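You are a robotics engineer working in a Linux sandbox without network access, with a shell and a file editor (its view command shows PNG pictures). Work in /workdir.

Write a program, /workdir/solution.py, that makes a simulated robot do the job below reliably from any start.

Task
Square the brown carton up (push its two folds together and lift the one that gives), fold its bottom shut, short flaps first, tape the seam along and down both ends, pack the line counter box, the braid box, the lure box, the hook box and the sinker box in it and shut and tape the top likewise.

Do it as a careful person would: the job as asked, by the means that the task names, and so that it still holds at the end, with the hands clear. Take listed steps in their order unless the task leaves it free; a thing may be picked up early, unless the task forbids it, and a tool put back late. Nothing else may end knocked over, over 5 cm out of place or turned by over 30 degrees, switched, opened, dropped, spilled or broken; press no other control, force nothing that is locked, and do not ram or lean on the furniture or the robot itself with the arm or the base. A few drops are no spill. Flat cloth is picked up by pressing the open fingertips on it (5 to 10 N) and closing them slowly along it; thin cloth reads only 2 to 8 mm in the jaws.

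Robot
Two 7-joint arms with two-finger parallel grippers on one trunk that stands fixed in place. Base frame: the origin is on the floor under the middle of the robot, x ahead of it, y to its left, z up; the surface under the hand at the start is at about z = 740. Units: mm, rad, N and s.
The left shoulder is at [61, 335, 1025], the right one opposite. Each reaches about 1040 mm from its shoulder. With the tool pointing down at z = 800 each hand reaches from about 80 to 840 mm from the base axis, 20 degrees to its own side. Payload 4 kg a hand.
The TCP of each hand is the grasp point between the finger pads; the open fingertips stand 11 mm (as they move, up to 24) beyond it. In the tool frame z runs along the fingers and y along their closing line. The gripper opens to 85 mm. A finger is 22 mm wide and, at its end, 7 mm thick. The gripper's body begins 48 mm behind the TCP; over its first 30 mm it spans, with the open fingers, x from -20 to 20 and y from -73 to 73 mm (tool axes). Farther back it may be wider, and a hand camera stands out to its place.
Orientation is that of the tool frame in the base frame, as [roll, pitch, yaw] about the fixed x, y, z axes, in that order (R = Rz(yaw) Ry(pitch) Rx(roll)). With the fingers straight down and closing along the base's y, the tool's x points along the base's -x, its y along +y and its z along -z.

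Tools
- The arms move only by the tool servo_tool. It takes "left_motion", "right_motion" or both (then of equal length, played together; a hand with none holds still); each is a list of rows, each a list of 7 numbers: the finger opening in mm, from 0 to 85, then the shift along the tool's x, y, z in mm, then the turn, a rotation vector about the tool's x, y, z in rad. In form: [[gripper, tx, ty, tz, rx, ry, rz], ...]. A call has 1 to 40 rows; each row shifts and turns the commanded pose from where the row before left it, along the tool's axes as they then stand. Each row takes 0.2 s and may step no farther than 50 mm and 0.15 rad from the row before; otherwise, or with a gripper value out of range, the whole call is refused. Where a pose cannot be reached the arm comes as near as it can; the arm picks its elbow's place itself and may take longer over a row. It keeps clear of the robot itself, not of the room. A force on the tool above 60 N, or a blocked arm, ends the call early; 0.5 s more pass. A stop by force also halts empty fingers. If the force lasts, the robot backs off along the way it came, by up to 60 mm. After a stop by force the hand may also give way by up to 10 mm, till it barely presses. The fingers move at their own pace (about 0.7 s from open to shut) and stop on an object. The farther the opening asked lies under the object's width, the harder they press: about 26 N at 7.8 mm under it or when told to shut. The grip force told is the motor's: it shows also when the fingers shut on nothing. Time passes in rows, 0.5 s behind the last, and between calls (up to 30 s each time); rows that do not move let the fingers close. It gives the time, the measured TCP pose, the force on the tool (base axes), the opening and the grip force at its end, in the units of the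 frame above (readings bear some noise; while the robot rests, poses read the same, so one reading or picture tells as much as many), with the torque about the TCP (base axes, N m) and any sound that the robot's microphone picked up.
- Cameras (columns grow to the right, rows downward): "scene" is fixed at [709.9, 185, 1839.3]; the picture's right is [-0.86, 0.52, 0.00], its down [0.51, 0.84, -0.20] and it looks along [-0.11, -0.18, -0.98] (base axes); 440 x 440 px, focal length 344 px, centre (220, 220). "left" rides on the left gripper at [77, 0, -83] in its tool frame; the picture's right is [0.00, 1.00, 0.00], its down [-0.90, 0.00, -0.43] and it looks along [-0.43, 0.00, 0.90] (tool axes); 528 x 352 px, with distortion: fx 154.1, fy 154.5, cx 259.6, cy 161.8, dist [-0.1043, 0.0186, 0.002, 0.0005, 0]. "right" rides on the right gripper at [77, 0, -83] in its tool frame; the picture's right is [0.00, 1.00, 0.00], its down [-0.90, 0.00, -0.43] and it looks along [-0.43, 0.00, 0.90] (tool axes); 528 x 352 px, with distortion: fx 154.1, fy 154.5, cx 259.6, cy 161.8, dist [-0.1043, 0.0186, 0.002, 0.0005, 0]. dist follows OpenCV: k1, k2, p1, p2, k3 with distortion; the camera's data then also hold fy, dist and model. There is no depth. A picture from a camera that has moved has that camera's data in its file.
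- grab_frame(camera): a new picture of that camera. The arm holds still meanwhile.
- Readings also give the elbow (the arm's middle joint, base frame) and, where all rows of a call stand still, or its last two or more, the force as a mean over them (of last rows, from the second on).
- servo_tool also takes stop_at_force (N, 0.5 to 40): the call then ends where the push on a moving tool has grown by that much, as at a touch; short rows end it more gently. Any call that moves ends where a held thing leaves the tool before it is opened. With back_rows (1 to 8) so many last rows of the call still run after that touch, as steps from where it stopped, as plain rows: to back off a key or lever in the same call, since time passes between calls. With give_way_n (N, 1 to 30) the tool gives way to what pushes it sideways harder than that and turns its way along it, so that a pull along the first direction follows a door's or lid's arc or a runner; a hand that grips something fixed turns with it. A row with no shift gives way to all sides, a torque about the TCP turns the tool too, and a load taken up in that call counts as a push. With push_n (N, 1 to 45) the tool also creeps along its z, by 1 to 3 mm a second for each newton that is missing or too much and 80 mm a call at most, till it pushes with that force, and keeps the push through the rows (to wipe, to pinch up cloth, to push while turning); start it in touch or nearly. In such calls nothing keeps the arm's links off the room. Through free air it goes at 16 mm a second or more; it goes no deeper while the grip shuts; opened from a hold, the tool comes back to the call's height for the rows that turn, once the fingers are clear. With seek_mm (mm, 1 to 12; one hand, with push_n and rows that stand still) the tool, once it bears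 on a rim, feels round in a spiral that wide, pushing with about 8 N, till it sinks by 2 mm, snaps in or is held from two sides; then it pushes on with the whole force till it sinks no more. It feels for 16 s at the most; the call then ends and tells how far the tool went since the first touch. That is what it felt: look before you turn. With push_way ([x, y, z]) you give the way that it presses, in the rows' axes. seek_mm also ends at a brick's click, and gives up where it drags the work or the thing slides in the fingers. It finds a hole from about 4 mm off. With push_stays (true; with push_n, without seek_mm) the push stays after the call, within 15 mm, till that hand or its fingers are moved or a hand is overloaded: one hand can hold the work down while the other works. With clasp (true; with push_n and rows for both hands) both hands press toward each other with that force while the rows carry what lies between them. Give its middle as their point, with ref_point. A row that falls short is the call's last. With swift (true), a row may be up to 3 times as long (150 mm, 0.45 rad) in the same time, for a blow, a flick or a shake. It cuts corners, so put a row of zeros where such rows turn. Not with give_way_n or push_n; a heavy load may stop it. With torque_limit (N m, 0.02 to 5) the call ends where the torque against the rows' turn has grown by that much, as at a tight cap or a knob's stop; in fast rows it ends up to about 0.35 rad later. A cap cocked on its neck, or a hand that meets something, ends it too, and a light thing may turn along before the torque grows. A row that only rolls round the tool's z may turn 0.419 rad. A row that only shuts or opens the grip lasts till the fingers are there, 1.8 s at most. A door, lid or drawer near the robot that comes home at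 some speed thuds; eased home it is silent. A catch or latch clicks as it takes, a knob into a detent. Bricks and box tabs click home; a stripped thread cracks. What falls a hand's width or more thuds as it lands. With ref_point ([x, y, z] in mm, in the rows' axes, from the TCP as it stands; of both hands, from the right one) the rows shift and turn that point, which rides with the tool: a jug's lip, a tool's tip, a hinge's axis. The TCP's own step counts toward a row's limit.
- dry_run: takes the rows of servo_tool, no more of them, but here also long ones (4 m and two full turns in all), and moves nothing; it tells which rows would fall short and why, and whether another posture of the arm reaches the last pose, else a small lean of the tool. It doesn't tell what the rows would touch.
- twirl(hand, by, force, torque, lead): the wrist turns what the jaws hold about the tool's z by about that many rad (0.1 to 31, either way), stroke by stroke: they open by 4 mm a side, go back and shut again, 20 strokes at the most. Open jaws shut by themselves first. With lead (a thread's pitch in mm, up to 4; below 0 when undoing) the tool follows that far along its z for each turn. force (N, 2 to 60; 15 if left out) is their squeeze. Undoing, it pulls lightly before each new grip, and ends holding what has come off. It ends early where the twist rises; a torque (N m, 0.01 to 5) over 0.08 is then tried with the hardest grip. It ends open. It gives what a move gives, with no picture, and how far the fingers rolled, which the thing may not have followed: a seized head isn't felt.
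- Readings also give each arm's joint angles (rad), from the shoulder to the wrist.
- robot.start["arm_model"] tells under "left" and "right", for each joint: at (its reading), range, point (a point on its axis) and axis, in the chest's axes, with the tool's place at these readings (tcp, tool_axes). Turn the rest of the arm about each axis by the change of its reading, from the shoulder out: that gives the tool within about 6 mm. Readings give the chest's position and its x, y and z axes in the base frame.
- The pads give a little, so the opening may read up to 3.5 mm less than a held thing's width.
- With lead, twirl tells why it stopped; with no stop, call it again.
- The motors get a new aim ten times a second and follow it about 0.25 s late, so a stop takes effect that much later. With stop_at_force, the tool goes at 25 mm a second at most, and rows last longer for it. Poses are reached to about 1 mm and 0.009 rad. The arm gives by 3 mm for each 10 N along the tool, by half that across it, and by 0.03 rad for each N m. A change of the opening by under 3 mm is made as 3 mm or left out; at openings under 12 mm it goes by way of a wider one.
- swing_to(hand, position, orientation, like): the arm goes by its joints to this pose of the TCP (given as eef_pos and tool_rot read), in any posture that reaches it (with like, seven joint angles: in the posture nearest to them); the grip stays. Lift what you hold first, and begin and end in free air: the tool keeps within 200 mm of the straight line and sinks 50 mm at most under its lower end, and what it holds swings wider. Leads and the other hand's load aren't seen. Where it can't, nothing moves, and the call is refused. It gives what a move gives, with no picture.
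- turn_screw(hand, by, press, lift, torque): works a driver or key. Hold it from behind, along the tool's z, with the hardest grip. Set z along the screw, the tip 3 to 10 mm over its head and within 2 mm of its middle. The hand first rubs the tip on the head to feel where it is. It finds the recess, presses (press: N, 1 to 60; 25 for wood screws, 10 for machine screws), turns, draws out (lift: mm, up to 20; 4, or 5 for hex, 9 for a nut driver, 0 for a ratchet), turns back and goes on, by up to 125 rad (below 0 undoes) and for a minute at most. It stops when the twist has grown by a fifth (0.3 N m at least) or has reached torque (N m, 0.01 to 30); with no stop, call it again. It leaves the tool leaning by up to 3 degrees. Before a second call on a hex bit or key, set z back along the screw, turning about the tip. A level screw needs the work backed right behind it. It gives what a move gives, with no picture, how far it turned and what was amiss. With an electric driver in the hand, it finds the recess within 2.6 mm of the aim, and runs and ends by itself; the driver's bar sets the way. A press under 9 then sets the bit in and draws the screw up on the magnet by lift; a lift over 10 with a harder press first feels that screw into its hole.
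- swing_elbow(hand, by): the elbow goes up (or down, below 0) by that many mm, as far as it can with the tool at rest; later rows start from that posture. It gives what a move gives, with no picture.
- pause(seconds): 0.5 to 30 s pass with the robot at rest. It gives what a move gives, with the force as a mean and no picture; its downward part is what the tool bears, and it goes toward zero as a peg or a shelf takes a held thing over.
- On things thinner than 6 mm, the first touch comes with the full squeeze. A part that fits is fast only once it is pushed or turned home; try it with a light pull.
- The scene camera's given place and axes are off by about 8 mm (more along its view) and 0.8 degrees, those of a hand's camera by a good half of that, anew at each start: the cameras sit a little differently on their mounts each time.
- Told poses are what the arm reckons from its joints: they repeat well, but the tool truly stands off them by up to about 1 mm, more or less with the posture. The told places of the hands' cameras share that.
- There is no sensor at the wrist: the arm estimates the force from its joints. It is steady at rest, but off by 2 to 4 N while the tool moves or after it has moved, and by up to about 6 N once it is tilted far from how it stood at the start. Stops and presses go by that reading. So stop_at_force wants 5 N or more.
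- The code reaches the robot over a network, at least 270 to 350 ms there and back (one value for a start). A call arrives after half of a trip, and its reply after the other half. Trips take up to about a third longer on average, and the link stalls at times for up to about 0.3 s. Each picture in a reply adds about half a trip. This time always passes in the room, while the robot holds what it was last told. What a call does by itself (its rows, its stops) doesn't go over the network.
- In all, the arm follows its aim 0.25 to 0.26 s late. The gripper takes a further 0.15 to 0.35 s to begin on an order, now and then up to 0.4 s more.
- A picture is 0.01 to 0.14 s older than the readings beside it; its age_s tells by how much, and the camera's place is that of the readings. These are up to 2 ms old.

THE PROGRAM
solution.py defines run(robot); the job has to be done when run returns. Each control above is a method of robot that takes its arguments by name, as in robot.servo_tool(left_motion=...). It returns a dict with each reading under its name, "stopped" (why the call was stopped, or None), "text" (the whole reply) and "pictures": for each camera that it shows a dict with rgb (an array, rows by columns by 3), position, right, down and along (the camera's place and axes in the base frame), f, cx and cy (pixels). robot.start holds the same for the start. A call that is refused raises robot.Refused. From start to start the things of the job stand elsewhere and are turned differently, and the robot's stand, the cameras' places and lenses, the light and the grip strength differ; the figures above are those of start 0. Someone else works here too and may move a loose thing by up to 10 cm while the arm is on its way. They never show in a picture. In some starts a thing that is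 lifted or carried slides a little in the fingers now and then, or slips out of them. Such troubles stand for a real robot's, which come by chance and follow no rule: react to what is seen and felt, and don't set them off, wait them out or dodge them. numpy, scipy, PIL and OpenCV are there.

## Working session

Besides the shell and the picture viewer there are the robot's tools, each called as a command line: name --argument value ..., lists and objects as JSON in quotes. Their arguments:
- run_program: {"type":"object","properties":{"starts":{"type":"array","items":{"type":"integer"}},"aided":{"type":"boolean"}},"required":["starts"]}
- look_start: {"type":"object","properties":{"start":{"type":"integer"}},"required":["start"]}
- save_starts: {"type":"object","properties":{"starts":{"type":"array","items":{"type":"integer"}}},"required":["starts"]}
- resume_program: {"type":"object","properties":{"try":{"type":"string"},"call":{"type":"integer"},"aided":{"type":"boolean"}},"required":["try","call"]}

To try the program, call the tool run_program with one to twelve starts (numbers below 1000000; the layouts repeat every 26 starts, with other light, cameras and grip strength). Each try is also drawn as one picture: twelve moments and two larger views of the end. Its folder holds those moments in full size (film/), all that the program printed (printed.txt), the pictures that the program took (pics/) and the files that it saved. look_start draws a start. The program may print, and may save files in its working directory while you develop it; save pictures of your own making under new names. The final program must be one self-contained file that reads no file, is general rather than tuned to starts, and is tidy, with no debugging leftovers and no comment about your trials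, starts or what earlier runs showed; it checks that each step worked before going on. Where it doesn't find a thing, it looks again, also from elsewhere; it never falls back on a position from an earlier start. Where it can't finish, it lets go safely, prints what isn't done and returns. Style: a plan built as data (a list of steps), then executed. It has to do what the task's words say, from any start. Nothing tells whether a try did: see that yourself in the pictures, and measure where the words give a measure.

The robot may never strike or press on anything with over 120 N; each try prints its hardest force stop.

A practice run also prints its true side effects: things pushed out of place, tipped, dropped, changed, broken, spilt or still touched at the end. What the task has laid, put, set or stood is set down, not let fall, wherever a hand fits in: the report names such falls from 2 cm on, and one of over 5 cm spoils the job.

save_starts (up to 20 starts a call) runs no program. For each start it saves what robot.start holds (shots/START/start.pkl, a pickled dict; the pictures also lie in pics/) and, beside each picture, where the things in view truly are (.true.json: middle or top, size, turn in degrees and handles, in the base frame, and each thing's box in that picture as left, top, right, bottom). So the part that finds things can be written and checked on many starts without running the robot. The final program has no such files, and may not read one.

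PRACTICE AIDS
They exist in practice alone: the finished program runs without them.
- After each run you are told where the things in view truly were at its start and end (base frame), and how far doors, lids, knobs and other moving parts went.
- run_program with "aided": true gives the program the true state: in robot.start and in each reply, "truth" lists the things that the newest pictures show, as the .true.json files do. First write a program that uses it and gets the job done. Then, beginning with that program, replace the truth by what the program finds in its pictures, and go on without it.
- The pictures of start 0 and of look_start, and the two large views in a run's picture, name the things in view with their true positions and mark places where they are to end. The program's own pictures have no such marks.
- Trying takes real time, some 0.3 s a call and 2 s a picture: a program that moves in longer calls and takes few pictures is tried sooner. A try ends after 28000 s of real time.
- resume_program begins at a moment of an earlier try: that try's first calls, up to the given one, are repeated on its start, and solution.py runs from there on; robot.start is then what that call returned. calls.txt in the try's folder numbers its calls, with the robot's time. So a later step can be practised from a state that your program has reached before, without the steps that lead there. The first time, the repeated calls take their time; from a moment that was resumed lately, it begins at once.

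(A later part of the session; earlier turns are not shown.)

```bash
cd /workdir && cat src/10* src/20* src/30*
```

```text
"""Square a flat carton, shut and tape its bottom, pack five boxes and shut and tape its top.

Lengths are in mm, angles in degrees unless they are joint angles, and poses are 4 x 4
matrices in the base frame.  The job is the list PLAN at the end of this file.
"""
import itertools
import re

import cv2
import numpy as np
from scipy.spatial.transform import Rotation

HANDS = ('left', 'right')
SIDE = {'left': 1, 'right': -1}
OTHER = {'left': 'right', 'right': 'left'}
TABLE = 740.0
X, Y, Z = np.eye(3)


class Trouble(Exception):
    """A step could not be done."""


class Lost(Trouble):
    """What a hand held has slipped out of it."""


# ---------------------------------------------------------------- geometry

def vec(*values):
    return np.array(values, float)


def unit(v):
    return np.asarray(v, float) / np.linalg.norm(v)


def sin(degrees):
    return np.sin(np.radians(degrees))


def cos(degrees):
    return np.cos(np.radians(degrees))


def from_rotvec(v):
    return cv2.Rodrigues(np.asarray(v, float))[0]


def to_rotvec(R):
    return Rotation.from_matrix(R).as_rotvec()


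def turn(axis, degrees):
    return from_rotvec(axis * np.radians(degrees))


def frame(z, x):
    """The rotation whose z axis is z and whose x axis is as near to x as it can be."""
    z = unit(z)
    x = unit(x - z * (x @ z))
    return np.column_stack([x, np.cross(z, x), z])


def pose(place=(0, 0, 0), rotation=np.eye(3)):
    M = np.eye(4)
    M[:3, :3], M[:3, 3] = rotation, place
    return M


def upright(x, y, z, yaw):
    return pose((x, y, z), turn(Z, yaw))


def yaw_of(M):
    return np.degrees(np.arctan2(M[1, 0], M[0, 0]))


def inverse(M):
    return pose(-M[:3, :3].T @ M[:3, 3], M[:3, :3].T)


def apply(M, points):
    return np.asarray(points, float) @ M[:3, :3].T + M[:3, 3]


def raised(M, height):
    return pose(M[:3, 3] + height * Z, M[:3, :3])


def between(A, B, share):
    step = to_rotvec(A[:3, :3].T @ B[:3, :3])
    return pose(A[:3, 3] + share * (B[:3, 3] - A[:3, 3]), A[:3, :3] @ from_rotvec(share * step))


def apart(A, B):
    """Distance and angle between two poses."""
    angle = np.linalg.norm(to_rotvec(A[:3, :3].T @ B[:3, :3]))
    return np.linalg.norm(B[:3, 3] - A[:3, 3]), np.degrees(angle)


def in_steps(A, B, shift, angle):
    """How many steps of at most this shift and angle lead from A to B."""
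    distance, turned = apart(A, B)
    return int(max(1, np.ceil(max(distance / shift, turned / angle) - 1e-6)))


def block(M, x, y, z):
    """A cuboid that spans these ranges in the frame M, as its middle's pose and half sizes."""
    low, high = np.array([x, y, z], float).T
    return M @ pose((low + high) / 2), np.abs(high - low) / 2


def rod(a, b, radius):
    M = pose(a, frame(b - a, vec(0.1, 0.2, 1)))
    return block(M, (-radius, radius), (-radius, radius), (0, np.linalg.norm(b - a) + radius / 2))


def distances(points, blocks):
    """Each point's distance from the nearest block, below 0 inside one."""
    nearest = np.full(len(points), 999.0)
    for M, half in blocks:
        out = np.abs((points - M[:3, 3]) @ M[:3, :3]) - half
        nearest = np.minimum(nearest, np.linalg.norm(np.maximum(out, 0), axis=1) + np.minimum(out.max(1), 0))
    return nearest


def outline(blocks, count=7):
    """Points along the edges of blocks."""
    steps = np.linspace(-1, 1, count)
    edges = np.array([np.roll((t, a, b), k) for t in steps for a in (-1, 1) for b in (-1, 1) for k in range(3)])
    return np.concatenate([apply(M, edges * half) for M, half in blocks] + [np.empty((0, 3))])


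# ---------------------------------------------------------------- the arms

WRIST = 309.5                 # from the wrist's centre to the TCP
LENS = vec(77, 0, -83)        # the hand camera in the tool frame
DOWN = frame(-Z, X)


def tip(opening):
    """How far the fingertips stand beyond the TCP."""
    return 24 - 57 * (1 - np.sqrt(1 - (opening / 114 - 0.11) ** 2))


def wrist(M):
    return M[:3, 3] - WRIST * M[:3, 2]


def hand_at(place, rotation, point):
    """The tool pose that brings this point of the hand to a place."""
    return pose(place - rotation @ np.asarray(point, float), rotation)


def hand_on(place, normal, rotation, opening=0):
    """The tool pose in which the fingertips' nearest edge touches a surface."""
    stand_off = 11 * abs(normal @ rotation[:, 0]) + (opening / 2 + 7) * abs(normal @ rotation[:, 1])
    return hand_at(place + stand_off * normal, rotation, (0, 0, tip(opening)))


def camera_at(place, target, up=Z):
    return hand_at(place, frame(target - place, up), LENS)


def hand_points(opening):
    """Points on the hand's outline in the tool frame."""
    half, end = opening / 2, tip(opening)
    lower, upper = min(half + 33, 73), 63 + opening / 9
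    profile = np.array([(11, half, end), (11, half + 7, end), (11, half + 9, -12), (18, half + 12, -18),
                        (18, lower, -21), (18, upper, -78)])
    finger = [*np.linspace(profile[:-1], profile[1:], 4).reshape(-1, 3), (20, 15, -48)]
    fittings = [(88, 13, -82), (99, 13, -100), (-56, 22, -80), (-56, 22, -116), (84, 47, -140), (84, 47, -162)]
    return np.array([(sx * x, sy * y, z) for x, y, z in finger for sx in (1, -1) for sy in (1, -1)]
                    + [(x, sy * y, z) for x, y, z in fittings for sy in (1, -1)]
                    + [(39 * cos(a), 39 * sin(a), -s) for s in range(100, 290, 20) for a in range(0, 360, 45)], float)


class Chain:
    """Kinematics of one arm."""

    def __init__(self, start, hand):
        model = start['arm_model'][hand]
        chest = pose(start['chest position'], np.array(start['chest axes']).T)
        self.zero = np.array(model['at'])
        self.low, self.high = np.array(model['range']).T
        self.points = apply(chest, model['point'])
        self.axes = np.array([chest[:3, :3] @ unit(axis) for axis in model['axis']])
        x, _, z = np.array(model['tool_axes'])
        self.tool = chest @ pose(model['tcp'], frame(z, x))
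        self.shoulder = self.points[1]

    def forward(self, q):
        """The tool's pose, and each joint's place and axis."""
        R, shift = np.eye(3), np.zeros(3)
        points, axes = np.empty((7, 3)), np.empty((7, 3))
        for i in range(7):
            points[i], axes[i] = R @ self.points[i] + shift, R @ self.axes[i]
            R = R @ from_rotvec(self.axes[i] * (q[i] - self.zero[i]))
            shift = points[i] - R @ self.points[i]
        return pose(shift, R) @ self.tool, points, axes

    def solve(self, goal, q, rounds, centring=0.0):
        """Joint angles near q that reach the goal, or None."""
        low, high = self.low + 0.03, self.high - 0.03
        for k in range(rounds):
            M, points, axes = self.forward(q)
            error = np.r_[(goal[:3, 3] - M[:3, 3]) / 300, to_rotvec(goal[:3, :3] @ M[:3, :3].T)]
            if np.linalg.norm(error) < 1e-3 and (k > 8 or not centring):
                break
            J = np.vstack([np.cross(axes, M[:3, 3] - points).T / 300, axes.T])
            pull = -centring * ((2 * q - low - high) / (high - low)) ** 5 * (np.arange(7) != 3)
            for _ in range(2):
                step = pull + J.T @ np.linalg.solve(J @ J.T + 1e-3 * np.eye(6), error - J @ pull)
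                stuck = ((q >= high) & (step > 0)) | ((q <= low) & (step < 0))
                if not stuck.any():
                    break
                J = J * ~stuck
            q = np.clip(q + step * min(1, 0.4 / (np.abs(step).max() + 1e-9)), low, high)
        return q if np.linalg.norm(error) < 7e-3 else None

    def follow(self, path, q):
        """The postures along a path, or None where it leaves the arm's reach."""
        track = [q]
        for A, B in zip(path, path[1:]):
            count = in_steps(A, B, 60, 18)
            for i in range(count):
                q = self.solve(between(A, B, (i + 1) / count), q, 16)
                if q is None:
                    return None
                track.append(q)
        return np.array(track)

    def ease(self, track, taken):
        """A mark for postures: high for joints far from their ends, a bent wrist, an elbow up and out, and a free arm."""
        room = min(np.minimum(track - self.low, self.high - track).min(), 0.15 + np.abs(track[:, 5]).min() / 2)
        links = np.array([self.links(q) for q in track[::-2]])
        free = distances(links.reshape(-1, 3), taken).min() - 48
        outwards = np.cross(Z, links[:, -1] - self.shoulder) * np.sign(self.shoulder[1])
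        elbow_out = ((links[:, 3] - self.shoulder) * outwards).sum(axis=1) / np.linalg.norm(outwards, axis=1)
        return (min(room, 0.35) + min(links[:, 3, 2].min() - 1250, 0) / 1000 + min(elbow_out.min() + 60, 0) / 800
                + min(free - 30, 0) / 150)

    def links(self, q):
        """Points along the arm from the middle of the upper arm to the wrist."""
        joints = self.forward(q)[1]
        return np.vstack([np.linspace(joints[2], joints[3], 4), np.linspace(joints[3], joints[5], 7)])

    def postures(self, path, now, taken=()):
        """Marks and postures at the start of a path from which it can be followed, the best first."""
        seeds = [vec(a, 0.8, -a, 1.2, b, c, d) for a in (-0.5, 0.5) for b, c in ((0, 1), (0, -1), (1.8, 1), (-1.8, 1))
                 for d in (-1.8, 1.8)]
        found = []
        for seed in [now] + seeds:
            q = self.solve(path[0], seed, 60, centring=0.1)
            if q is not None and q[1] > -0.3 and all(np.abs(q - other).max() > 0.3 for _, other in found):
                track = self.follow(path, q)
                if track is not None:
                    change = 0.07 * np.abs(q - now)[:6].max() + 0.01 * abs(q - now)[6]
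                    found.append((self.ease(track, taken) - change, q))
        return sorted(found, key=lambda item: -item[0])

    def legs(self, a, b):
        """The straight way between two postures, in pieces over which the tool keeps near a straight line."""
        if np.abs(b - a).max() < 1e-6:
            return []
        track = np.linspace(a, b, 3 + int(np.abs(b - a).max() / 0.1))
        places = np.array([self.forward(q)[0][:3, 3] for q in track])
        strays = np.linalg.norm(places - np.linspace(places[0], places[-1], len(track)), axis=1).max()
        if strays < 160 and places[:, 2].min() > places[[0, -1], 2].min() - 35:
            return [track]
        return self.legs(a, (a + b) / 2) + self.legs((a + b) / 2, b)

    def spare_reach(self, *poses):
        """How much farther the arm could stretch at the worst of these tool poses."""
        return min(728 - np.linalg.norm(wrist(M) - self.shoulder) for M in poses)


class Arms:
    """Moves the two arms and keeps what they last told."""

    def __init__(self, robot, obstacles):
        self.robot, self.obstacles = robot, obstacles
        self.chain = {hand: Chain(robot.start, hand) for hand in HANDS}
        self.told = robot.start
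        self.aim = {hand: self.pose(hand) for hand in HANDS}
        self.opening = dict.fromkeys(HANDS, 85)
        self.load = dict.fromkeys(HANDS, ())      # blocks in the tool frame of what each hand carries
        self.least_width = dict.fromkeys(HANDS, 0)
        self.margin = 25                          # how far a way through free air keeps off things

    def pose(self, hand):
        return pose(self.told[hand + '_eef_pos'], Rotation.from_euler('xyz', self.told[hand + '_tool_rot']).as_matrix())

    def joints(self, hand):
        return np.array(self.told[hand + '_joint angles'])

    def force(self, hand):
        return np.array(self.told[hand + '_force'])

    def width(self, hand):
        return self.told[hand + '_grip_width']

    def heard(self, sound):
        """Whether this was the last sound of the last call."""
        return bool(re.search(r'heard:.*%s\W*$' % sound, self.told['text'], re.MULTILINE))

    def body(self, hand, posture=None):
        """Blocks that hold the arm and its hand, as they stand or in another posture."""
        M, joints, _ = self.chain[hand].forward(self.joints(hand) if posture is None else posture)
        M = self.pose(hand) if posture is None else M
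        half = self.width(hand) / 2
        return [rod(joints[1], joints[3], 55), rod(joints[3], joints[5], 50),
                block(M, (-45, 45), (-45, 45), (-WRIST - 45, -80)), block(M, (-56, 99), (-30, 30), (-162, -85)),
                block(M, (-20, 20), (-72, 72), (-85, -15)),
                block(M, (-11, 11), (half, half + 9), (-15, 22)), block(M, (-11, 11), (-half - 9, -half), (-15, 22))]

    def note(self, reply, **aims):
        """Take in the reply to a call that was to bring hands to these poses.  False if it did not."""
        self.told = reply
        arrived = not reply['stopped'] and 'out of reach' not in reply['text']
        self.aim.update(aims if arrived else {hand: self.pose(hand) for hand in aims})
        for hand in HANDS:
            if self.load[hand] and self.width(hand) < self.least_width[hand]:
                self.load[hand] = ()
                raise Lost('the %s hand has lost what it held' % hand)
        return arrived

    def wait(self, seconds):
        for left in np.arange(seconds, 0, -30):
            self.note(self.robot.pause(seconds=float(min(left, 30))))

    def stopped_idly(self, hands):
        """Whether the last call ended only because a pushing finger lost touch or a joint fell behind."""
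        why = self.told['stopped'] or ''
        unloaded = all(np.linalg.norm(self.force(hand)) < 12 for hand in hands)
        return 'left the tool' in why or ('blocked' in why and unloaded)

    def rows(self, hand, poses):
        steps = [inverse(A) @ B for A, B in zip([self.aim[hand]] + poses, poses)]
        return [[float(v) for v in (self.opening[hand], *S[:3, 3], *to_rotvec(S[:3, :3]))] for S in steps]

    def go(self, speed=150, spin=34, rest=0, guard=None, **ways):
        """Lead the named hands through poses together, at mm/s and degrees/s.  False if it ended early."""
        ways = {hand: way if isinstance(way, list) else [way] for hand, way in ways.items()}
        plan = {hand: [self.aim[hand]] for hand in ways}
        for k in range(max(map(len, ways.values()))):
            legs = {hand: (plan[hand][-1], way[min(k, len(way) - 1)]) for hand, way in ways.items()}
            count = max(in_steps(*leg, speed / 5, spin / 5) for leg in legs.values())
            for hand, leg in legs.items():
                plan[hand] += [between(*leg, (i + 1) / count) for i in range(count)]
        plan = {hand: poses[1:] + poses[-1:] * rest for hand, poses in plan.items()}
        options = {'stop_at_force': guard} if guard else {}
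        stops = 0
        while all(plan.values()):
            reply = self.robot.servo_tool(**{hand + '_motion': self.rows(hand, poses[:40]) for hand, poses in plan.items()},
                                          **options)
            if self.note(reply, **{hand: poses[:40][-1] for hand, poses in plan.items()}):
                plan = {hand: poses[40:] for hand, poses in plan.items()}
            elif stops < 4 and self.stopped_idly(plan):
                stops, row = stops + 1, max(0, int(re.search(r'row (\d+)', reply['stopped']).group(1)) - 1)
                plan = {hand: [between(self.aim[hand], poses[row], s) for s in (0.2, 0.4, 0.6, 0.8)] + poses[row:]
                        for hand, poses in plan.items()}
            else:
                return False
        return True

    def move(self, **how):
        """As go, for a move that has to run to its end."""
        if not self.go(**how):
            raise Trouble('a move ended early (%s)' % (self.told['stopped'] or 'out of reach'))

    def grip(self, **openings):
        self.opening.update(openings)
        self.go(rest=4, **{hand: self.aim[hand] for hand in openings})

    def reaches(self, hand, path):
        """Whether the robot itself can follow a path from its present posture."""
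        poses = [self.aim[hand]] + path
        legs = [i + 1 for i in range(len(path))]
        length = np.cumsum([apart(poses[i - 1], poses[i]) for i in legs], axis=0)
        count = min(40, int(((length[:, 0] < 3900) & (length[:, 1] < 700)).sum()))
        reply = self.robot.dry_run(**{hand + '_motion': self.rows(hand, path[:count])})
        return 'would fall short: row' not in reply['text']

    def clear(self, hand, track):
        """Whether arm, hand and load keep off everything in these postures; near the ends less room will do."""
        other, chain = OTHER[hand], self.chain[hand]
        blocks = self.obstacles() + self.body(other) + [(self.pose(other) @ M, half) for M, half in self.load[other]]
        shape = np.vstack([hand_points(self.opening[hand]), outline(self.load[hand], 4)])
        points = np.array([np.vstack([chain.links(q), apply(chain.forward(q)[0], shape)]) for q in track])
        room = distances(points.reshape(-1, 3), blocks).reshape(len(track), -1)
        room = np.minimum(room[:, :11].min(axis=1) - 48, room[:, 11:].min(axis=1))
        needs = [min(room[end] - 3, room[end] / 2) + np.linalg.norm(points[:, 11] - points[end, 11], axis=1) / 5
                 for end in (0, -1)]
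        return room[-1] > -5 and (room >= np.minimum(np.minimum(*needs), self.margin)).all()

    def roomy(self, hand, poses):
        """The first of these poses that is within reach and well off everything, or the nearest to that."""
        blocks, shape = self.obstacles() + self.body(OTHER[hand]), hand_points(self.opening[hand])
        return max(poses, key=lambda M: min(self.chain[hand].spare_reach(M), 5,
                                            distances(apply(M, shape), blocks).min() - 25))

    def aloft(self, hand, M, height):
        """A pose raised, and drawn towards the shoulder as far as it takes to stay within reach."""
        chain = self.chain[hand]
        toward = unit((chain.shoulder - M[:3, 3]) * (1, 1, 0))
        poses = [pose(height * Z + back * toward) @ M for back in range(0, 200, 10)]
        return next((M for M in poses if chain.spare_reach(M) > 10), poses[-1])

    def travel(self, hand, path, later=(), others=()):
        """Bring a hand through free air to the start of a path.

        The posture has to suit all of the path.  As far as can be, it also suits the later poses
        and leaves the other arm room for the poses named as others.
        """
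        other = OTHER[hand]
        taken = self.body(other)
        for _, q in self.postures(other, others)[:1] if others else ():
            taken += self.body(other, q) + self.body(other, self.chain[other].follow(others, q)[-1])
        for lift, margin in ((0, 25), (130, 25), (0, 10), (130, 10)):
            self.margin = margin
            if lift:
                self.glide(hand, [self.aloft(hand, self.aim[hand], lift)], -1)
            if self.glide(hand, path, -1 if self.load[hand] else 0.15, later, taken):
                return
            best = self.postures(hand, path, later, taken)
            if best and best[0][0] < 0.25 and self.glide(hand, path, best[0][0] - 0.05, later, taken):
                return
            for lead in ([], *([self.aloft(hand, path[0], height)] for height in (90, 180))):
                goals = self.postures(hand, lead + path, later, taken) if lead else best
                if self.swing(hand, lead + path, goals) and (not lead or self.glide(hand, path, -1)):
                    return
            if self.glide(hand, path, -1):
                return
        raise Trouble('the %s arm finds no way to %s' % (hand, path[0][:3, 3].round()))

    def postures(self, hand, path, later=(), taken=()):
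        """Marks and postures for a path and the later poses, or failing that for the path alone."""
        chain, now = self.chain[hand], self.joints(hand)
        return later and chain.postures([*path, *later], now, taken) or chain.postures(path, now, taken)

    def glide(self, hand, path, ease, later=(), taken=()):
        """Go to the start of a path in the present posture, if that is good for it."""
        chain, start, goal = self.chain[hand], self.aim[hand], path[0]
        top = max(start[2, 3], goal[2, 3])
        for extra in (None, 0, 50, 100, 170):
            via = [] if extra is None else [self.aloft(hand, M, top + extra - M[2, 3]) for M in (start, goal)]
            lead = chain.follow([start] + via + [goal], self.joints(hand))
            if lead is None or not self.clear(hand, lead):
                continue
            rest = chain.follow([*path, *later], lead[-1])
            if rest is not None and chain.ease(rest, taken) > ease and self.reaches(hand, via + path):
                return self.go(**{hand: via + [goal]}, speed=220, spin=40)
        return False

    def swing(self, hand, path, goals):
        """Go to the start of a path by the joints, into one of these marked postures.

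        On the way the arm may be raised by some share towards a pose in which the hand is high above everything.
        """
        chain, now = self.chain[hand], self.joints(hand)
        for (_, goal), lift in itertools.product(goals[:3], (0, 0.5, 1)):
            high = [q + lift * (vec(0, 0.3, 0, 1.3, 0, 0, 0) - q) * (0, 1, 0, 1, 0, 0, 0) for q in (now, goal)]
            legs = [leg for a, b in zip([now] + high, high + [goal]) for leg in chain.legs(a, b)]
            if not self.clear(hand, np.concatenate(legs)):
                continue
            for leg in legs:
                M = path[0] if leg is legs[-1] else chain.forward(leg[-1])[0]
                try:
                    reply = self.robot.swing_to(hand=hand, position=M[:3, 3].tolist(), like=leg[-1].tolist(),
                                                orientation=Rotation.from_matrix(M[:3, :3]).as_euler('xyz').tolist())
                except self.robot.Refused:
                    break
                if not self.note(reply, **{hand: M}):
                    return False
            else:
                return self.reaches(hand, path)
            if leg is not legs[0]:
                return False
        return False


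# ---------------------------------------------------------------- the things of the job

class Thing:
    """A shape whose state begins with x, y, z, yaw and two tilts, all taken from its anchor."""
    paint = None              # hue, how far it may differ, and the least vividness and brightness
    label = 0.0               # how far white speaks for it
    colour_weights = (0.4, -0.25)   # of its colour on it and beside it, against its edges
    breadth = 16              # of a patch of its colour
    farthest = 1300           # from the robot's axis
    turns = range(0, 180, 12)  # yaws worth trying

    def __init__(self, name, state, spread):
        self.name, self.state, self.spread = name, vec(*state), vec(*spread)
        self.anchor = np.eye(4)

    def place(self):
        x, y, z, yaw, *tilt = self.state[:6]
        return self.anchor @ upright(x, y, z, yaw) @ pose(rotation=from_rotvec(np.radians([*tilt, 0])))

    def put(self, M):
        """Take it to stand level at this pose."""
        self.anchor, self.state[:6] = np.eye(4), (*M[:3, 3], yaw_of(M), 0, 0)

    def hold(self, M):
        """Take it to be held at this pose."""
        self.anchor, self.state[:6] = M, 0

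    def bulk(self):
        return self.blocks()

    def coloured(self):
        return self.blocks()

    def rings(self):
        """Segments of round edges."""
        return np.empty((0, 2, 3))


class Box(Thing):
    label, farthest = 0.7, 830

    def __init__(self, name, size, paint):
        super().__init__(name, (0, 0, TABLE + size[2] / 2, 0, 0, 0), (20, 20, 0, 20, 0, 0))
        self.size, self.paint = vec(*size), paint

    def blocks(self):
        return [(self.place(), self.size / 2)]


class Gun(Thing):
    """The tape gun on its side: x runs from the handle to the nose, and the origin is in the roll's middle."""
    paint, breadth, turns = (4, 10, 0.6, 165), 24, range(0, 360, 6)
    ROLLER, HEIGHT = vec(105, -59.5, 0), TABLE + 29

    def __init__(self):
        super().__init__('tape gun', (0, 0, self.HEIGHT, 0, 0, 0), (20, 20, 0, 20, 0, 0))

    def blocks(self):
        return [block(self.place(), (-188, -62), (-41, -19), (-16, 16))]

    def coloured(self):
        return self.blocks() + [block(self.place(), (-32, 32), (-32, 32), (22, 24))]

    def bulk(self):
        M = self.place()
        return self.blocks() + [block(M, (-54, 54), (-54, 54), (-29, 26)), block(M, (-62, 118), (-72, -20), (-29, 28))]

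    def rings(self):
        around = np.column_stack([cos(np.arange(0, 361, 15)), sin(np.arange(0, 361, 15)), np.zeros(25)])
        circles = [apply(self.place(), around * radius + 24 * Z) for radius in (37, 54)]
        return np.concatenate([np.stack([points[:-1], points[1:]], axis=1) for points in circles])


class Carton(Thing):
    """The carton: x runs along its long walls and z along its tube.

    After the pose its state holds the angle between the walls, then how far the flaps at +x, +y, -x and -y
    are folded, first the four towards +z.  While it lies, the pose is that of the middle of the flat sheet:
    a point that stays in the lower long wall.
    """
    paint, breadth, turns = (36, 4, 0.55, 40), 80, range(-45, 135, 4)
    colour_weights = (0, -0.1)
    BOARD, FLAP = 4, 76
    LENGTH, WIDTH = 220, 150
    HINGE = (47, 51)          # height of the short and the long flaps' hinges over the middle

    def __init__(self):
        super().__init__('carton', (0, 0, TABLE + 4, 0, 0, 0, 2) + (0,) * 8, (20, 20, 0, 20) + (0,) * 11)
        self.lying = True

    @property
    def angle(self):
        return self.state[6]

    @property
    def flaps(self):
        return self.state[7:11]

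    def middle(self):
        if not self.lying:
            return self.place()
        return self.place() @ pose(self.WIDTH / 2 * vec(1 - cos(self.angle), 0, sin(self.angle)), turn(X, -90))

    def blocks(self):
        K, across = self.middle(), vec(cos(self.angle), sin(self.angle), 0)
        parts = []
        for side in range(4):
            sign, long = (1 if side < 2 else -1), side % 2
            along, out = (X, Y) if long else (across, np.cross(across, Z))
            half = (self.WIDTH, self.LENGTH)[long] / 2
            centre = sign * (self.WIDTH / 2 * across if long else self.LENGTH / 2 * X)
            wall = K @ pose(centre + sign * out * self.BOARD / 2, frame(Z, sign * out))
            parts.append((wall, vec(self.BOARD / 2, half, self.HINGE[long])))
            for up, folded in ((1, self.state[7 + side]), (-1, self.state[11 + side])):
                hinge = wall @ pose(up * self.HINGE[long] * Z, turn(Y, -up * folded))
                parts.append((hinge @ pose(up * self.FLAP / 2 * Z), vec(self.BOARD / 2, half - 2.5, self.FLAP / 2)))
        return parts

    def shaft(self):
        """The open carton as a shaft in solid ground, for nothing on a hand can pass outside its flaps."""
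        sides = [part for number, part in enumerate(self.blocks()) if number % 3 < 2]
        return self.blocks() + [(M @ pose(70 * X), half + (70, 100, 0)) for M, half in sides]
```

```bash
cd /workdir && cat src/40* src/50*
```

```text
# ---------------------------------------------------------------- sight

MOUNT_SPREAD = {'scene': vec(6, 6, 12, 0.6, 0.6, 0.6), 'left': vec(3, 3, 5, 0.4, 0.4, 0.4),
                'right': vec(3, 3, 5, 0.4, 0.4, 0.4)}
EDGES = np.array([[np.roll((end, a, b), k) for end in (-1, 1)] for k in range(3) for a in (-1, 1) for b in (-1, 1)])
FACES = np.array([np.roll((a, b, side), k) for k in range(3) for side in (-1, 1)
                  for a in (-0.7, 0, 0.7) for b in (-0.7, 0, 0.7)])


def first_hit(origin, ways, blocks):
    """After how many lengths of each way a ray from the origin first meets a block."""
    first = np.full(len(ways), np.inf)
    for M, half in blocks:
        start, step = (origin - M[:3, 3]) @ M[:3, :3], 1 / (ways @ M[:3, :3] + 1e-12)
        a, b = (-half - start) * step, (half - start) * step
        near, far = np.minimum(a, b).max(1), np.maximum(a, b).min(1)
        first = np.where((near < far) & (near > 0), np.minimum(first, near), first)
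    return first


def sample(image, pixels, how=cv2.INTER_LINEAR):
    """The image's values at pixels; 0 outside it."""
    flat = np.clip(pixels, -9, 9999).astype(np.float32).reshape(-1, 2)
    padded = np.pad(flat, ((0, 256 - len(flat) % 256), (0, 0))).reshape(-1, 256, 2)
    values = cv2.remap(image, padded, None, how).reshape(padded.size // 2, -1)[:len(flat)]
    return values.reshape(pixels.shape[:-1] + image.shape[2:])


def blur(image, sigma):
    return cv2.GaussianBlur(image.astype(np.float32), (0, 0), sigma)


def wires(thing):
    """All edges of a thing as segments."""
    return np.concatenate([apply(M, EDGES * half) for M, half in thing.blocks()] + [thing.rings()])


class View:
    """One picture, with the camera's place and the parts that the arms hide."""

    def __init__(self, camera, picture, mounts, arms):
        self.camera, self.mounts = camera, mounts
        self.told = pose(picture['position'], frame(vec(*picture['along']), vec(*picture['right'])))
        self.focus = vec(picture['f'], picture.get('fy', picture['f']))
        self.centre = vec(picture['cx'], picture['cy']) - 0.5
        self.warp = vec(*picture.get('dist', (0,) * 5))
        self.rgb = blur(picture['rgb'], 0.6)
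        red, green, blue = logs = np.log(blur(self.rgb, 0.6) + 10).transpose(2, 0, 1)
        self.hue = np.degrees(np.arctan2(3 ** 0.5 * (green - blue), 2 * red - green - blue))
        self.vivid = np.ptp(logs, axis=0)
        tones = self.rgb @ np.float32([[0.33, 1.2, 0], [0.34, -1.2, 1.2], [0.33, 0, -1.2]])
        light = blur(tones[..., 0], 2)[..., None] + 25
        self.slopes = [cv2.Sobel(tones, -1, *way, scale=1 / 8) / light for way in ((1, 0), (0, 1))]
        rows, columns = np.mgrid[:len(red):4, :len(red[0]):4]
        depth = first_hit(self.place()[:3, 3], self.rays(np.dstack([columns, rows]) + 1.5).reshape(-1, 3), arms)
        depth = cv2.erode(np.minimum(depth, 9999).reshape(rows.shape).astype(np.float32), np.ones((3, 3)))
        self.free = np.pad(depth.repeat(4, 0).repeat(4, 1)[4:len(red) - 4, 4:len(red[0]) - 4], 4)
        self.ridges = None

    def place(self):
        mount = self.mounts[self.camera]
        return self.told @ pose(mount[:3], from_rotvec(np.radians(mount[3:])))

    def bend(self, flat):
        k1, k2, p1, p2, k3 = self.warp
        x, y = flat[..., 0], flat[..., 1]
        r = x * x + y * y
        gain = 1 + r * (k1 + r * (k2 + r * k3)) + 2 * (p1 * y + p2 * x)
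        return np.stack([x * gain + p2 * r, y * gain + p1 * r], axis=-1)

    def pixels(self, points):
        seen = apply(inverse(self.place()), points)
        flat = np.clip(seen[..., :2] / np.maximum(seen[..., 2:], 1), -4, 4)
        return self.centre + self.focus * self.bend(flat)

    def rays(self, pixels):
        flat = bent = (pixels - self.centre) / self.focus
        for _ in range(12):
            flat = flat + 0.7 * np.clip(bent - self.bend(flat), -0.3, 0.3)
        ways = np.concatenate([flat, np.ones_like(flat[..., :1])], axis=-1)
        return ways / np.linalg.norm(ways, axis=-1, keepdims=True) @ self.place()[:3, :3].T

    def shows(self, points, blocks=()):
        """Which points are in the picture and hidden neither by an arm nor by blocks."""
        eye = self.place()[:3, 3]
        ways = points - eye
        before_arms = sample(self.free, self.pixels(points), cv2.INTER_NEAREST) > np.linalg.norm(ways, axis=-1)
        slim = [(M, half - 0.7) for M, half in blocks]
        return before_arms & (first_hit(eye, ways.reshape(-1, 3), slim) > 1).reshape(before_arms.shape)

    def painted(self, paint, label=0.0):
        """How well each pixel fits a colour, from 0 to 1; white counts as much as label says."""
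        hue, spread, vivid, bright = paint
        off = (self.hue - hue + 180) % 360 - 180
        fits = np.clip(1.6 - np.abs(off) / spread, 0, 1) * np.clip(5 * self.vivid / vivid - 4, 0, 1)
        fits *= np.clip(3 * self.rgb.max(axis=2) / bright - 2, 0, 1)
        return np.maximum(fits, label * np.clip((self.rgb.min(axis=2) - 125) / 40, 0, 1)).astype(np.float32)

    def ridge_maps(self):
        """For eight directions, how much more an edge shows near each pixel than around it."""
        if self.ridges is None:
            steep = [np.linalg.norm(cos(a) * self.slopes[0] + sin(a) * self.slopes[1], axis=-1)
                     for a in np.arange(8) * 22.5]
            clear = [np.maximum(steep[k] - steep[k - 4], 0) for k in range(8)]
            clear = [value / (value + 0.05) for value in clear]
            self.ridges = [blur(value, 1.2) - blur(value, 5) for value in clear]
        return self.ridges

    def edge_spots(self, thing, others=(), spacing=5):
        """Spots on the edges of a thing that should show, as numbers of segments and shares of their length."""
        eye, segments, blocks = self.place()[:3, 3], wires(thing), thing.blocks()
        wanted = []
        for M, half in blocks:
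            sides = EDGES.mean(axis=1)
            facing = ((sides * apply(inverse(M), eye) > half) & (sides != 0)).sum(axis=1)
            wanted += list((facing == 1) | ((facing == 2) & (half.min() > 3)))
        wanted = np.r_[wanted, np.ones(len(segments) - len(wanted))] * (np.linalg.norm(np.diff(segments, axis=1)[:, 0], axis=1) > 6)
        length = np.linalg.norm(np.diff(self.pixels(segments), axis=1)[:, 0], axis=1)
        counts = (np.minimum(length / spacing + 0.5, 80 / spacing) * wanted).astype(int)
        number = np.repeat(np.arange(len(segments)), counts)
        share = np.concatenate([(np.arange(n) + 0.5) / n for n in counts])
        shown = self.shows(along(segments, number, share), blocks + list(others))
        return number[shown], share[shown]

    def normals(self, segments, number, share):
        step = self.pixels(along(segments, number, share + 0.01)) - self.pixels(along(segments, number, share))
        return step[:, ::-1] * (1, -1) / (np.linalg.norm(step, axis=1, keepdims=True) + 1e-9)

    def colour_spots(self, thing, others=()):
        """Points that should show a thing's colour, and points just beside it that should not."""
        blocks, eye = thing.coloured(), self.place()[:3, 3]
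        inside = np.concatenate([apply(M, FACES * half) for M, half in blocks])
        beside = outline([(M, half + 8) for M, half in blocks], 5)
        beside = beside[np.isinf(first_hit(eye, beside - eye, [(M, half + 5) for M, half in blocks]))]
        return inside[self.shows(inside, blocks + list(others))], beside[self.shows(beside, others)]

    def nearest_edges(self, pixels, normals, reach):
        """Along each normal: how far off the clearest edge within reach is, and how clear, from 0 to 1."""
        offsets = np.arange(-reach - 0.5, reach + 0.6, 0.5)
        spots = (pixels[:, None, None] + offsets[:, None, None] * normals[:, None, None]
                 + vec(-1.5, 0, 1.5)[:, None] * (normals[:, ::-1] * (1, -1))[:, None, None])
        steep = np.linalg.norm(sum(sample(slope, spots).mean(axis=2) * normals[:, k, None, None]
                                   for k, slope in enumerate(self.slopes)), axis=-1)
        before, here, after = steep[:, :-2], steep[:, 1:-1], steep[:, 2:]
        clear = here ** 2 / (here ** 2 + 0.03 ** 2) * ((here >= before) & (here > after))
        peak = offsets[1:-1] + 0.25 * (after - before) / np.maximum(2 * here - before - after, 1e-9)
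        best = np.arange(len(pixels)), np.argmax(clear * here ** 0.3 * np.exp(-(offsets[1:-1] / reach) ** 2), axis=1)
        return np.clip(peak[best], -reach, reach), clear[best]


def along(segments, number, share):
    return segments[number, 0] + share[:, None] * (segments[number, 1] - segments[number, 0])


def search(thing, views, span, step, turns, others=(), angle=3):
    """Shift a thing on a grid, and change one of its angles, to where its edges and its colour show best."""
    line = np.arange(-span, span + 0.1, step)
    grid = np.array([(x, y, 0) for x in line for y in line])
    shifts = (grid @ thing.anchor[:3, :3].T)[:, None]
    colours = [view.painted(thing.paint, thing.label) for view in views]
    first, best = thing.state.copy(), (-np.inf, None)
    for turned in turns:
        thing.state[angle] = first[angle] + turned
        segments, marks = wires(thing), np.zeros(len(shifts))
        for view, colour in zip(views, colours):
            number, share = view.edge_spots(thing, others, 6)
            normals, points = view.normals(segments, number, share), along(segments, number, share)
            direction = np.round(np.degrees(np.arctan2(normals[:, 1], normals[:, 0])) / 22.5).astype(int) % 8
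            pixels = view.pixels(points + shifts)
            marks += sum(sample(ridge, pixels[:, direction == k]).sum(axis=1) for k, ridge in enumerate(view.ridge_maps()))
            for weight, spots in zip(thing.colour_weights, view.colour_spots(thing, others)):
                marks += weight * sample(colour, view.pixels(spots + shifts)).sum(axis=1)
        if marks.max() > best[0]:
            best = marks.max(), thing.state + np.pad(grid[marks.argmax()], (0, len(first) - 3))
    thing.state = best[1]


def refine(things, views, others=(), reaches=(4, 3, 2, 1.5, 1.5), mounts=None):
    """Fit the states of things, and with mounts the cameras' too, to the edges in the pictures."""
    unknowns = [(thing.state, k, spread) for thing in things for k, spread in enumerate(thing.spread) if spread]
    unknowns += [(mounts[name], k, spread) for name in mounts or () for k, spread in enumerate(MOUNT_SPREAD[name])]
    spreads = np.array([spread for _, _, spread in unknowns])
    expected = np.array([values[k] for values, k, _ in unknowns])
    expected[len(unknowns) - 6 * len(mounts or ()):] = 0
    for reach in reaches:
        sights, aims, weights = [], [], []
        for thing in things:
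            segments = wires(thing)
            rest = list(others) + [part for other in things if other is not thing for part in other.blocks()]
            for view in views:
                spots = view.edge_spots(thing, rest)
                normals, pixels = view.normals(segments, *spots), view.pixels(along(segments, *spots))
                offsets, clear = view.nearest_edges(pixels, normals, reach)
                sights.append((thing, view, spots, normals))
                aims.append((pixels * normals).sum(axis=1) + offsets)
                weights.append(clear)

        def across():
            segments = {thing: wires(thing) for thing in things}
            return np.concatenate([(view.pixels(along(segments[thing], *spots)) * normals).sum(axis=1)
                                   for thing, view, spots, normals in sights])

        now, slopes = across(), []
        for values, k, spread in unknowns:
            values[k] += 0.01 * spread
            slopes.append((across() - now) / 0.01)
            values[k] -= 0.01 * spread
        J, misses, step = np.array(slopes).T, np.concatenate(aims) - now, np.zeros(len(unknowns))
        strayed = (np.array([values[k] for values, k, _ in unknowns]) - expected) / spreads
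        for _ in range(5):
            weight = np.concatenate(weights) / (1 + ((misses - J @ step) / (0.3 * reach)) ** 2)
            step = np.linalg.solve(J.T @ (J * weight[:, None]) + np.eye(len(step)), J.T @ (weight * misses) - strayed)
        for (values, k, spread), change in zip(unknowns, step):
            values[k] += change * spread


def agreement(thing, views, others=()):
    """The share of a thing's edges that the pictures bear out, and how much its colour stands out there."""
    segments, edges, colours = wires(thing), [np.zeros(6)], ([np.zeros(2)], [np.zeros(2)])
    for view in views:
        spots = view.edge_spots(thing, others)
        offsets, clear = view.nearest_edges(view.pixels(along(segments, *spots)), view.normals(segments, *spots), 2.5)
        edges.append(clear * np.exp(-offsets ** 2))
        colour = view.painted(thing.paint, thing.label)
        for values, spots in zip(colours, view.colour_spots(thing, others)):
            values.append(sample(colour, view.pixels(spots)))
    return np.concatenate(edges).mean(), np.concatenate(colours[0]).mean() - np.concatenate(colours[1]).mean()


def patches(thing, views, others=()):
    """Places on the table at which the pictures show most of a thing's colour, the likeliest first."""
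    x, y = np.mgrid[150:1250:6.0, -550:750:6.0]
    points = np.dstack([x, y, np.full_like(x, thing.state[2] + 8)])
    shown = [view.shows(points, others) & (np.hypot(x, y) < thing.farthest) for view in views]
    colour = sum(sample(view.painted(thing.paint), view.pixels(points)) * mask for view, mask in zip(views, shown))
    heat = blur(colour / (sum(shown) + 0.5), thing.breadth / 6)
    peaks = (heat == cv2.dilate(heat, np.ones((9, 9)))) & (heat > max(0.02, 0.2 * heat.max()))
    return points[peaks][np.argsort(-heat[peaks])][:5, :2]


def find(thing, views, others=()):
    """Look for a thing all over the table; gives the agreement at the best place."""
    first = thing.state.copy()
    best = (0, 0), first
    for patch in patches(thing, views, others):
        thing.state = np.r_[patch, first[2], 0, first[4:]]
        search(thing, views, 32 + thing.breadth // 3, 8, thing.turns, others)
        search(thing, views, 9, 3, range(-6, 7, 2), others)
        refine([thing], views, others)
        marks = agreement(thing, views, others)
        if sum(marks) > sum(best[0]):
            best = marks, thing.state
        if marks[0] > 0.55 and marks[1] > 0.45:
            break
    thing.state = best[1]
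    return best[0]


def border(view, near, side, lengths, distances_off):
    """Where the wood of the table ends on one side of a place: a frame whose y points off the wood."""
    red, _, blue = np.log(blur(view.rgb, 0.6) + 8).transpose(2, 0, 1)
    warmth, best = np.minimum(red - blue, 0.45), (-1, None)
    off, lengthwise = np.arange(distances_off[0] - 20, distances_off[1] + 20, 2.0), np.arange(*lengths, 6.0)
    for yaw in range(35, 56):
        M = upright(*near, TABLE, yaw)
        points = apply(M, np.dstack([*np.meshgrid(lengthwise, side * off), np.zeros((len(off), len(lengthwise)))]))
        warm, shown = sample(warmth, view.pixels(points)), view.shows(points)
        drop = sum(np.clip(warm[10 - k:-10 - k] - warm[10 + k:k - 10], -0.2, 0.2) for k in (2, 4, 8))
        shown = shown[2:-18] & shown[18:-2]
        marks = (drop * shown).sum(axis=1) / (shown.sum(axis=1) + 5)
        if marks.max() > best[0]:
            best = marks.max(), M @ upright(0, side * off[10 + marks.argmax()], 0, 90 - 90 * side)
    return best[1]


# ---------------------------------------------------------------- what is known while the job goes on

BOXES = {'line counter box': ((85, 52, 40), (27, 7, 0.8, 150)),
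         'braid box': ((75, 52, 36), (120, 45, 0.25, 70)),
         'lure box': ((110, 38, 28), (217, 25, 0.4, 110)),
         'hook box': ((66, 38, 24), (4, 11, 0.5, 175)),
         'sinker box': ((60, 44, 28), (54, 10, 0.6, 150))}
ON_LEGS, ON_BOTTOM = TABLE + 126, TABLE + 52      # height of the carton's middle
TABLE_TOP = block(np.eye(4), (150, 1500), (-900, 900), (0, TABLE))
OVERHEAD = block(np.eye(4), (-500, 1500), (-900, 900), (1560, 2500))
TRIES = 3


class Job:
    def __init__(self, robot):
        self.robot = robot
        self.mounts = {camera: np.zeros(6) for camera in MOUNT_SPREAD}
        self.carton, self.gun = Carton(), Gun()
        self.boxes = {name: Box(name, *looks) for name, looks in BOXES.items()}
        self.packed, self.held = [], {}
        self.grasp, self.first_glimpse = {}, {}      # a grasp is a held thing's pose in the tool frame
        self.edge = self.leaflet = self.box_places = self.gun_home = self.gun_rest = None
        self.arms = Arms(robot, self.obstacles)

    def things(self, *but):
        """Blocks of the things that are in no hand."""
        return [part for thing in (self.carton, self.gun, *self.boxes.values())
                if thing not in but and thing not in self.held.values() for part in thing.bulk()]

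    def obstacles(self):
        if self.gun_home is None:
            return [(raised(TABLE_TOP[0], 150), TABLE_TOP[1]), OVERHEAD]
        return self.room() + self.things()

    def room(self):
        """The table, the overhead camera's space, the sloping leaflet, the wall and the clutter beyond the gun."""
        return [TABLE_TOP, OVERHEAD, block(self.leaflet @ pose(rotation=turn(X, 36)), (0, 700), (0, 300), (-200, 0)),
                block(self.leaflet, (-900, 1200), (260, 500), (0, 1200)),
                block(self.gun_home, (-200, 600), (100, 700), (-30, 60))]

    def take(self, *cameras):
        arms = self.arms.body('left') + self.arms.body('right')
        return [View(camera, self.robot.grab_frame(camera=camera)['pictures'][camera], self.mounts, arms)
                for camera in cameras or MOUNT_SPREAD]

    def stand_by(self, target, nearer=0, hands=HANDS):
        """Hands to where their cameras look at a place from either side."""
        for hand in hands:
            eyes = [target + (-130 - nearer - k, (300 - nearer) * SIDE[hand], 330 + k / 3) for k in range(0, 250, 60)]
            self.arms.travel(hand, [self.arms.roomy(hand, [camera_at(eye, target) for eye in eyes])])

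    def park(self, hand):
        """A hand out of the other's way, with its camera still on the carton."""
        self.arms.travel(hand, [camera_at(vec(360, 40 + 490 * SIDE[hand], 1130), vec(600, 90, TABLE))])

    def sight_carton(self, views, unknown):
        """Fit the carton to pictures; unknown gives the range of each angle that may have changed much."""
        carton, others = self.carton, self.things(self.carton, *self.packed)
        carton.spread[4:] = [0, 0, 5 * (carton.angle > 5 or 6 in unknown)] + [0] * 8 if carton.lying else \
            [0.5, 0.5, 3] + [8] * 4 + [2 * (carton.state[11] < 45)] * 4
        first = carton.state.copy()
        for span, step, turns in ((18, 6, range(-6, 7, 3)), (120, 8, range(-32, 33, 4))):
            carton.state = first.copy()
            for _ in range(1 + bool(unknown)):
                search(carton, views, span, step, turns, others)
                for k, (low, high) in unknown.items():
                    search(carton, views, 12 * carton.lying, 6, np.arange(low, high + 1, 4) - carton.state[k], others, k)
                span, step, turns = 9, 3, range(-2, 3, 2)
            refine([carton], views, others)
            if agreement(carton, views, others)[0] > 0.3:
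                return True
        carton.state = first
        return False

    def see_carton(self, unknown=(), hands=()):
        """Look at the carton; the named hands are free to go and look.  Gives its middle, level."""
        for attempt in range(TRIES):
            self.stand_by(self.carton.middle()[:3, 3], 70 * attempt, hands)
            if self.sight_carton(self.take(), dict(unknown)):
                return upright(*self.carton.middle()[:3, 3], self.carton.state[3])
        raise Trouble('the carton is not to be seen')

    def sight(self, thing, views):
        """Fit a thing on the table to pictures: near its last place, else anywhere."""
        others, first = self.things(thing, *self.packed), thing.state.copy()
        search(thing, views, 12, 3, range(-6, 7, 3), others)
        refine([thing], views, others)
        edges, colour = agreement(thing, views, others)
        if edges < 0.5 or colour < 0.15:
            edges, colour = find(thing, views, others)
        if edges < 0.45 or colour < 0.15:
            thing.state = first
            return False
        return True

    def see(self, thing, hands):
        """Look at a thing on the table, if need be from elsewhere too."""
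        for attempt in range(TRIES + 1):
            if attempt:
                self.stand_by(thing.place()[:3, 3] * (0.8 if thing is self.gun else 1, 1, 1), 70 * (attempt - 1), hands)
            if self.sight(thing, self.take('scene', *hands)):
                return thing.place()
        raise Trouble('the %s is not to be seen' % thing.name)

    def pick(self, hand, thing):
        """Take note that the jaws have closed on a thing."""
        arms, tool = self.arms, inverse(self.arms.pose(hand))
        self.held[hand], self.grasp[hand] = thing, tool @ thing.place()
        arms.load[hand] = [(tool @ M, half) for M, half in thing.bulk()]
        arms.least_width[hand] = (arms.width(hand) + arms.opening[hand]) / 2
        if thing is not self.carton:
            self.first_glimpse[hand] = self.glimpse(hand)

    def glimpse(self, hand):
        """How far off its grasp the hand's camera sees the held thing; None if that is not clear."""
        thing, views = self.held[hand], self.take(hand)
        thing.hold(self.arms.pose(hand) @ self.grasp[hand])
        usual, thing.spread = thing.spread, vec(8, 3, 6, 1.5, 1.5, 8)
        refine([thing], views, reaches=(12, 9, 6, 4, 3, 2, 1.5))
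        thing.spread = usual
        return thing.state.copy() if agreement(thing, views)[0] > 0.35 else None

    def present_grasp(self, hand):
        """The grasp, with what the held thing has slid between the jaws since it was taken."""
        first, now = self.first_glimpse[hand], self.glimpse(hand)
        if first is None or now is None:
            return self.grasp[hand]
        x, _, z, _, _, pitch = now - first
        return self.grasp[hand] @ pose((x, 0, z), turn(Y, pitch))

    def let_go(self, hand, opening, rests):
        """Open a hand.  What it held is taken to rest at the given pose."""
        self.held.pop(hand).put(rests)
        self.arms.load[hand] = ()
        self.arms.grip(**{hand: opening})

    def under(self, hand, height):
        """Where the thing of a hand would come to lie if it dropped straight down."""
        M = self.arms.pose(hand) @ self.grasp[hand]
        return upright(*M[:2, 3], height, yaw_of(M))

    def least_lean(self, hand, make, leans, spare=8):
        """The first of these leans at which the poses made with it are all within reach."""
        room = [self.arms.chain[hand].spare_reach(*make(lean)) for lean in leans]
        return leans[int(np.argmax(np.minimum(room, spare)))]

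    def best_spot(self, height, works, off_boxes):
        """Where the carton best stands: on the table, off the other things, and in reach for the works.

        Each work is a hand and the poses that it has to take, in the carton's frame.
        """
        loose = outline([part for box in self.boxes.values() if box not in self.packed for part in box.blocks()], 5)
        hand = self.gun.place() @ GUN_GRASP
        arm = np.vstack([np.linspace(hand[:3, 3], wrist(hand), 8), np.linspace(wrist(hand), self.arms.chain['left'].shoulder, 14)])
        places = np.array([(x, y, height) for x in range(440, 760, 10) for y in range(-60, 300, 10)], float)
        best = -np.inf, None
        for yaw in range(75, 111, 5):
            R = turn(Z, yaw)

            def outside(points, half):
                out = np.abs((points - places[:, None]) @ R) - half
                return (np.linalg.norm(np.maximum(out, 0), axis=2) + np.minimum(out.max(axis=2), 0)).min(axis=1)

            corners = places[:, None] + np.array([(114 * a, 79 * b, 0) for a in (1, -1) for b in (1, -1)]) @ R.T
            rooms = [-apply(inverse(self.edge), corners)[..., 1].max(axis=1) + 5,
                     -apply(inverse(self.leaflet), corners)[..., 1].max(axis=1) - 30,
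                     outside(loose, (114, 79, 200)) - off_boxes, outside(arm, (114, 79, 60)) - 55]
            for hand, poses in works:
                wrists = places[:, None] + np.array([wrist(M) for M in poses]) @ R.T
                arms = wrists - self.arms.chain[hand].shoulder
                stretch = np.linalg.norm(arms, axis=2)
                elbow = np.arccos(np.clip((stretch - 78600 / stretch) / 628, -1, 1))
                bend = np.arccos((arms * (np.array([M[:3, 2] for M in poses]) @ R.T)).sum(axis=2) / stretch) - elbow
                crossing = 130 + SIDE[hand] * wrists[..., 1]
                rooms += [2 * np.min([720 - stretch, stretch - 290], axis=(0, 2)), np.min([150 * (1.9 - bend), crossing], axis=(0, 2))]
            marks = sum(np.minimum(room, 25) + 3 * np.minimum(room, 0) for room in rooms)
            marks -= abs(yaw - 90) / 4 + np.linalg.norm(places[:, :2] - (580, 100), axis=1) / 50
            if marks.max() > best[0]:
                self.dbg = np.array(rooms)[:, marks.argmax()]
                best = marks.max(), pose(places[marks.argmax()], R)
        return best[1]


def look_round(job):
    """Find everything, and from several sides, which also tells how the cameras sit on their mounts."""
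    carton, gun, arms = job.carton, job.gun, job.arms
    for attempt in range(TRIES):
        job.stand_by(vec(600, 60, TABLE + 40), 70 * attempt)
        views = job.take()
        find(carton, views[:1])
        refine([carton], views, reaches=(7, 5, 4, 3, 2), mounts=job.mounts)
        if agreement(carton, views)[0] > 0.4:
            break
    else:
        raise Trouble('the flat carton is not to be seen')
    middle, near = apply(carton.place(), [(0, 0, 0), (-230, -60, 0)])
    sights = {'left': [(vec(640, 330, 1090), vec(1000, 120, TABLE), Z), (middle + (-40, 30, 330), middle, X),
                       (middle + (-100, 20, 280), middle - 30 * X, Y)],
              'right': [(near + (20, -30, 330), near, X), (near + (0, -60, 270), near + 40 * X, -Y)]}
    for hand in HANDS:
        back = arms.aim[hand]
        for place, target, up in sights[hand]:
            arms.travel(hand, [camera_at(place, target, up)])
            views += job.take(hand)
        arms.travel(hand, [back])
    refine([carton], views, reaches=(6, 4, 3, 2, 1.5), mounts=job.mounts)
    found = [carton]
    for thing in (gun, *job.boxes.values()):
        if find(thing, views, [part for other in found for part in other.bulk()])[0] > 0.4:
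            found.append(thing)
    for _ in range(2):
        refine(found, views, mounts=job.mounts)
    job.edge = border(views[0], middle[:2], 1, (-200, 350), (90, 330))
    job.leaflet = border(views[0], middle[:2], -1, (-130, 130), (130, 480))
    for thing in (gun, *job.boxes.values()):
        if thing not in found:
            thing.state[:2] = (900, 100) if thing is gun else near[:2]
            job.see(thing, HANDS)
    job.leaflet = job.leaflet @ pose((apply(inverse(job.leaflet), gun.place()[:3, 3])[0] + 130, 0, 0))
    job.gun_home, job.box_places = gun.place(), [box.place()[:2, 3] for box in job.boxes.values()]
```

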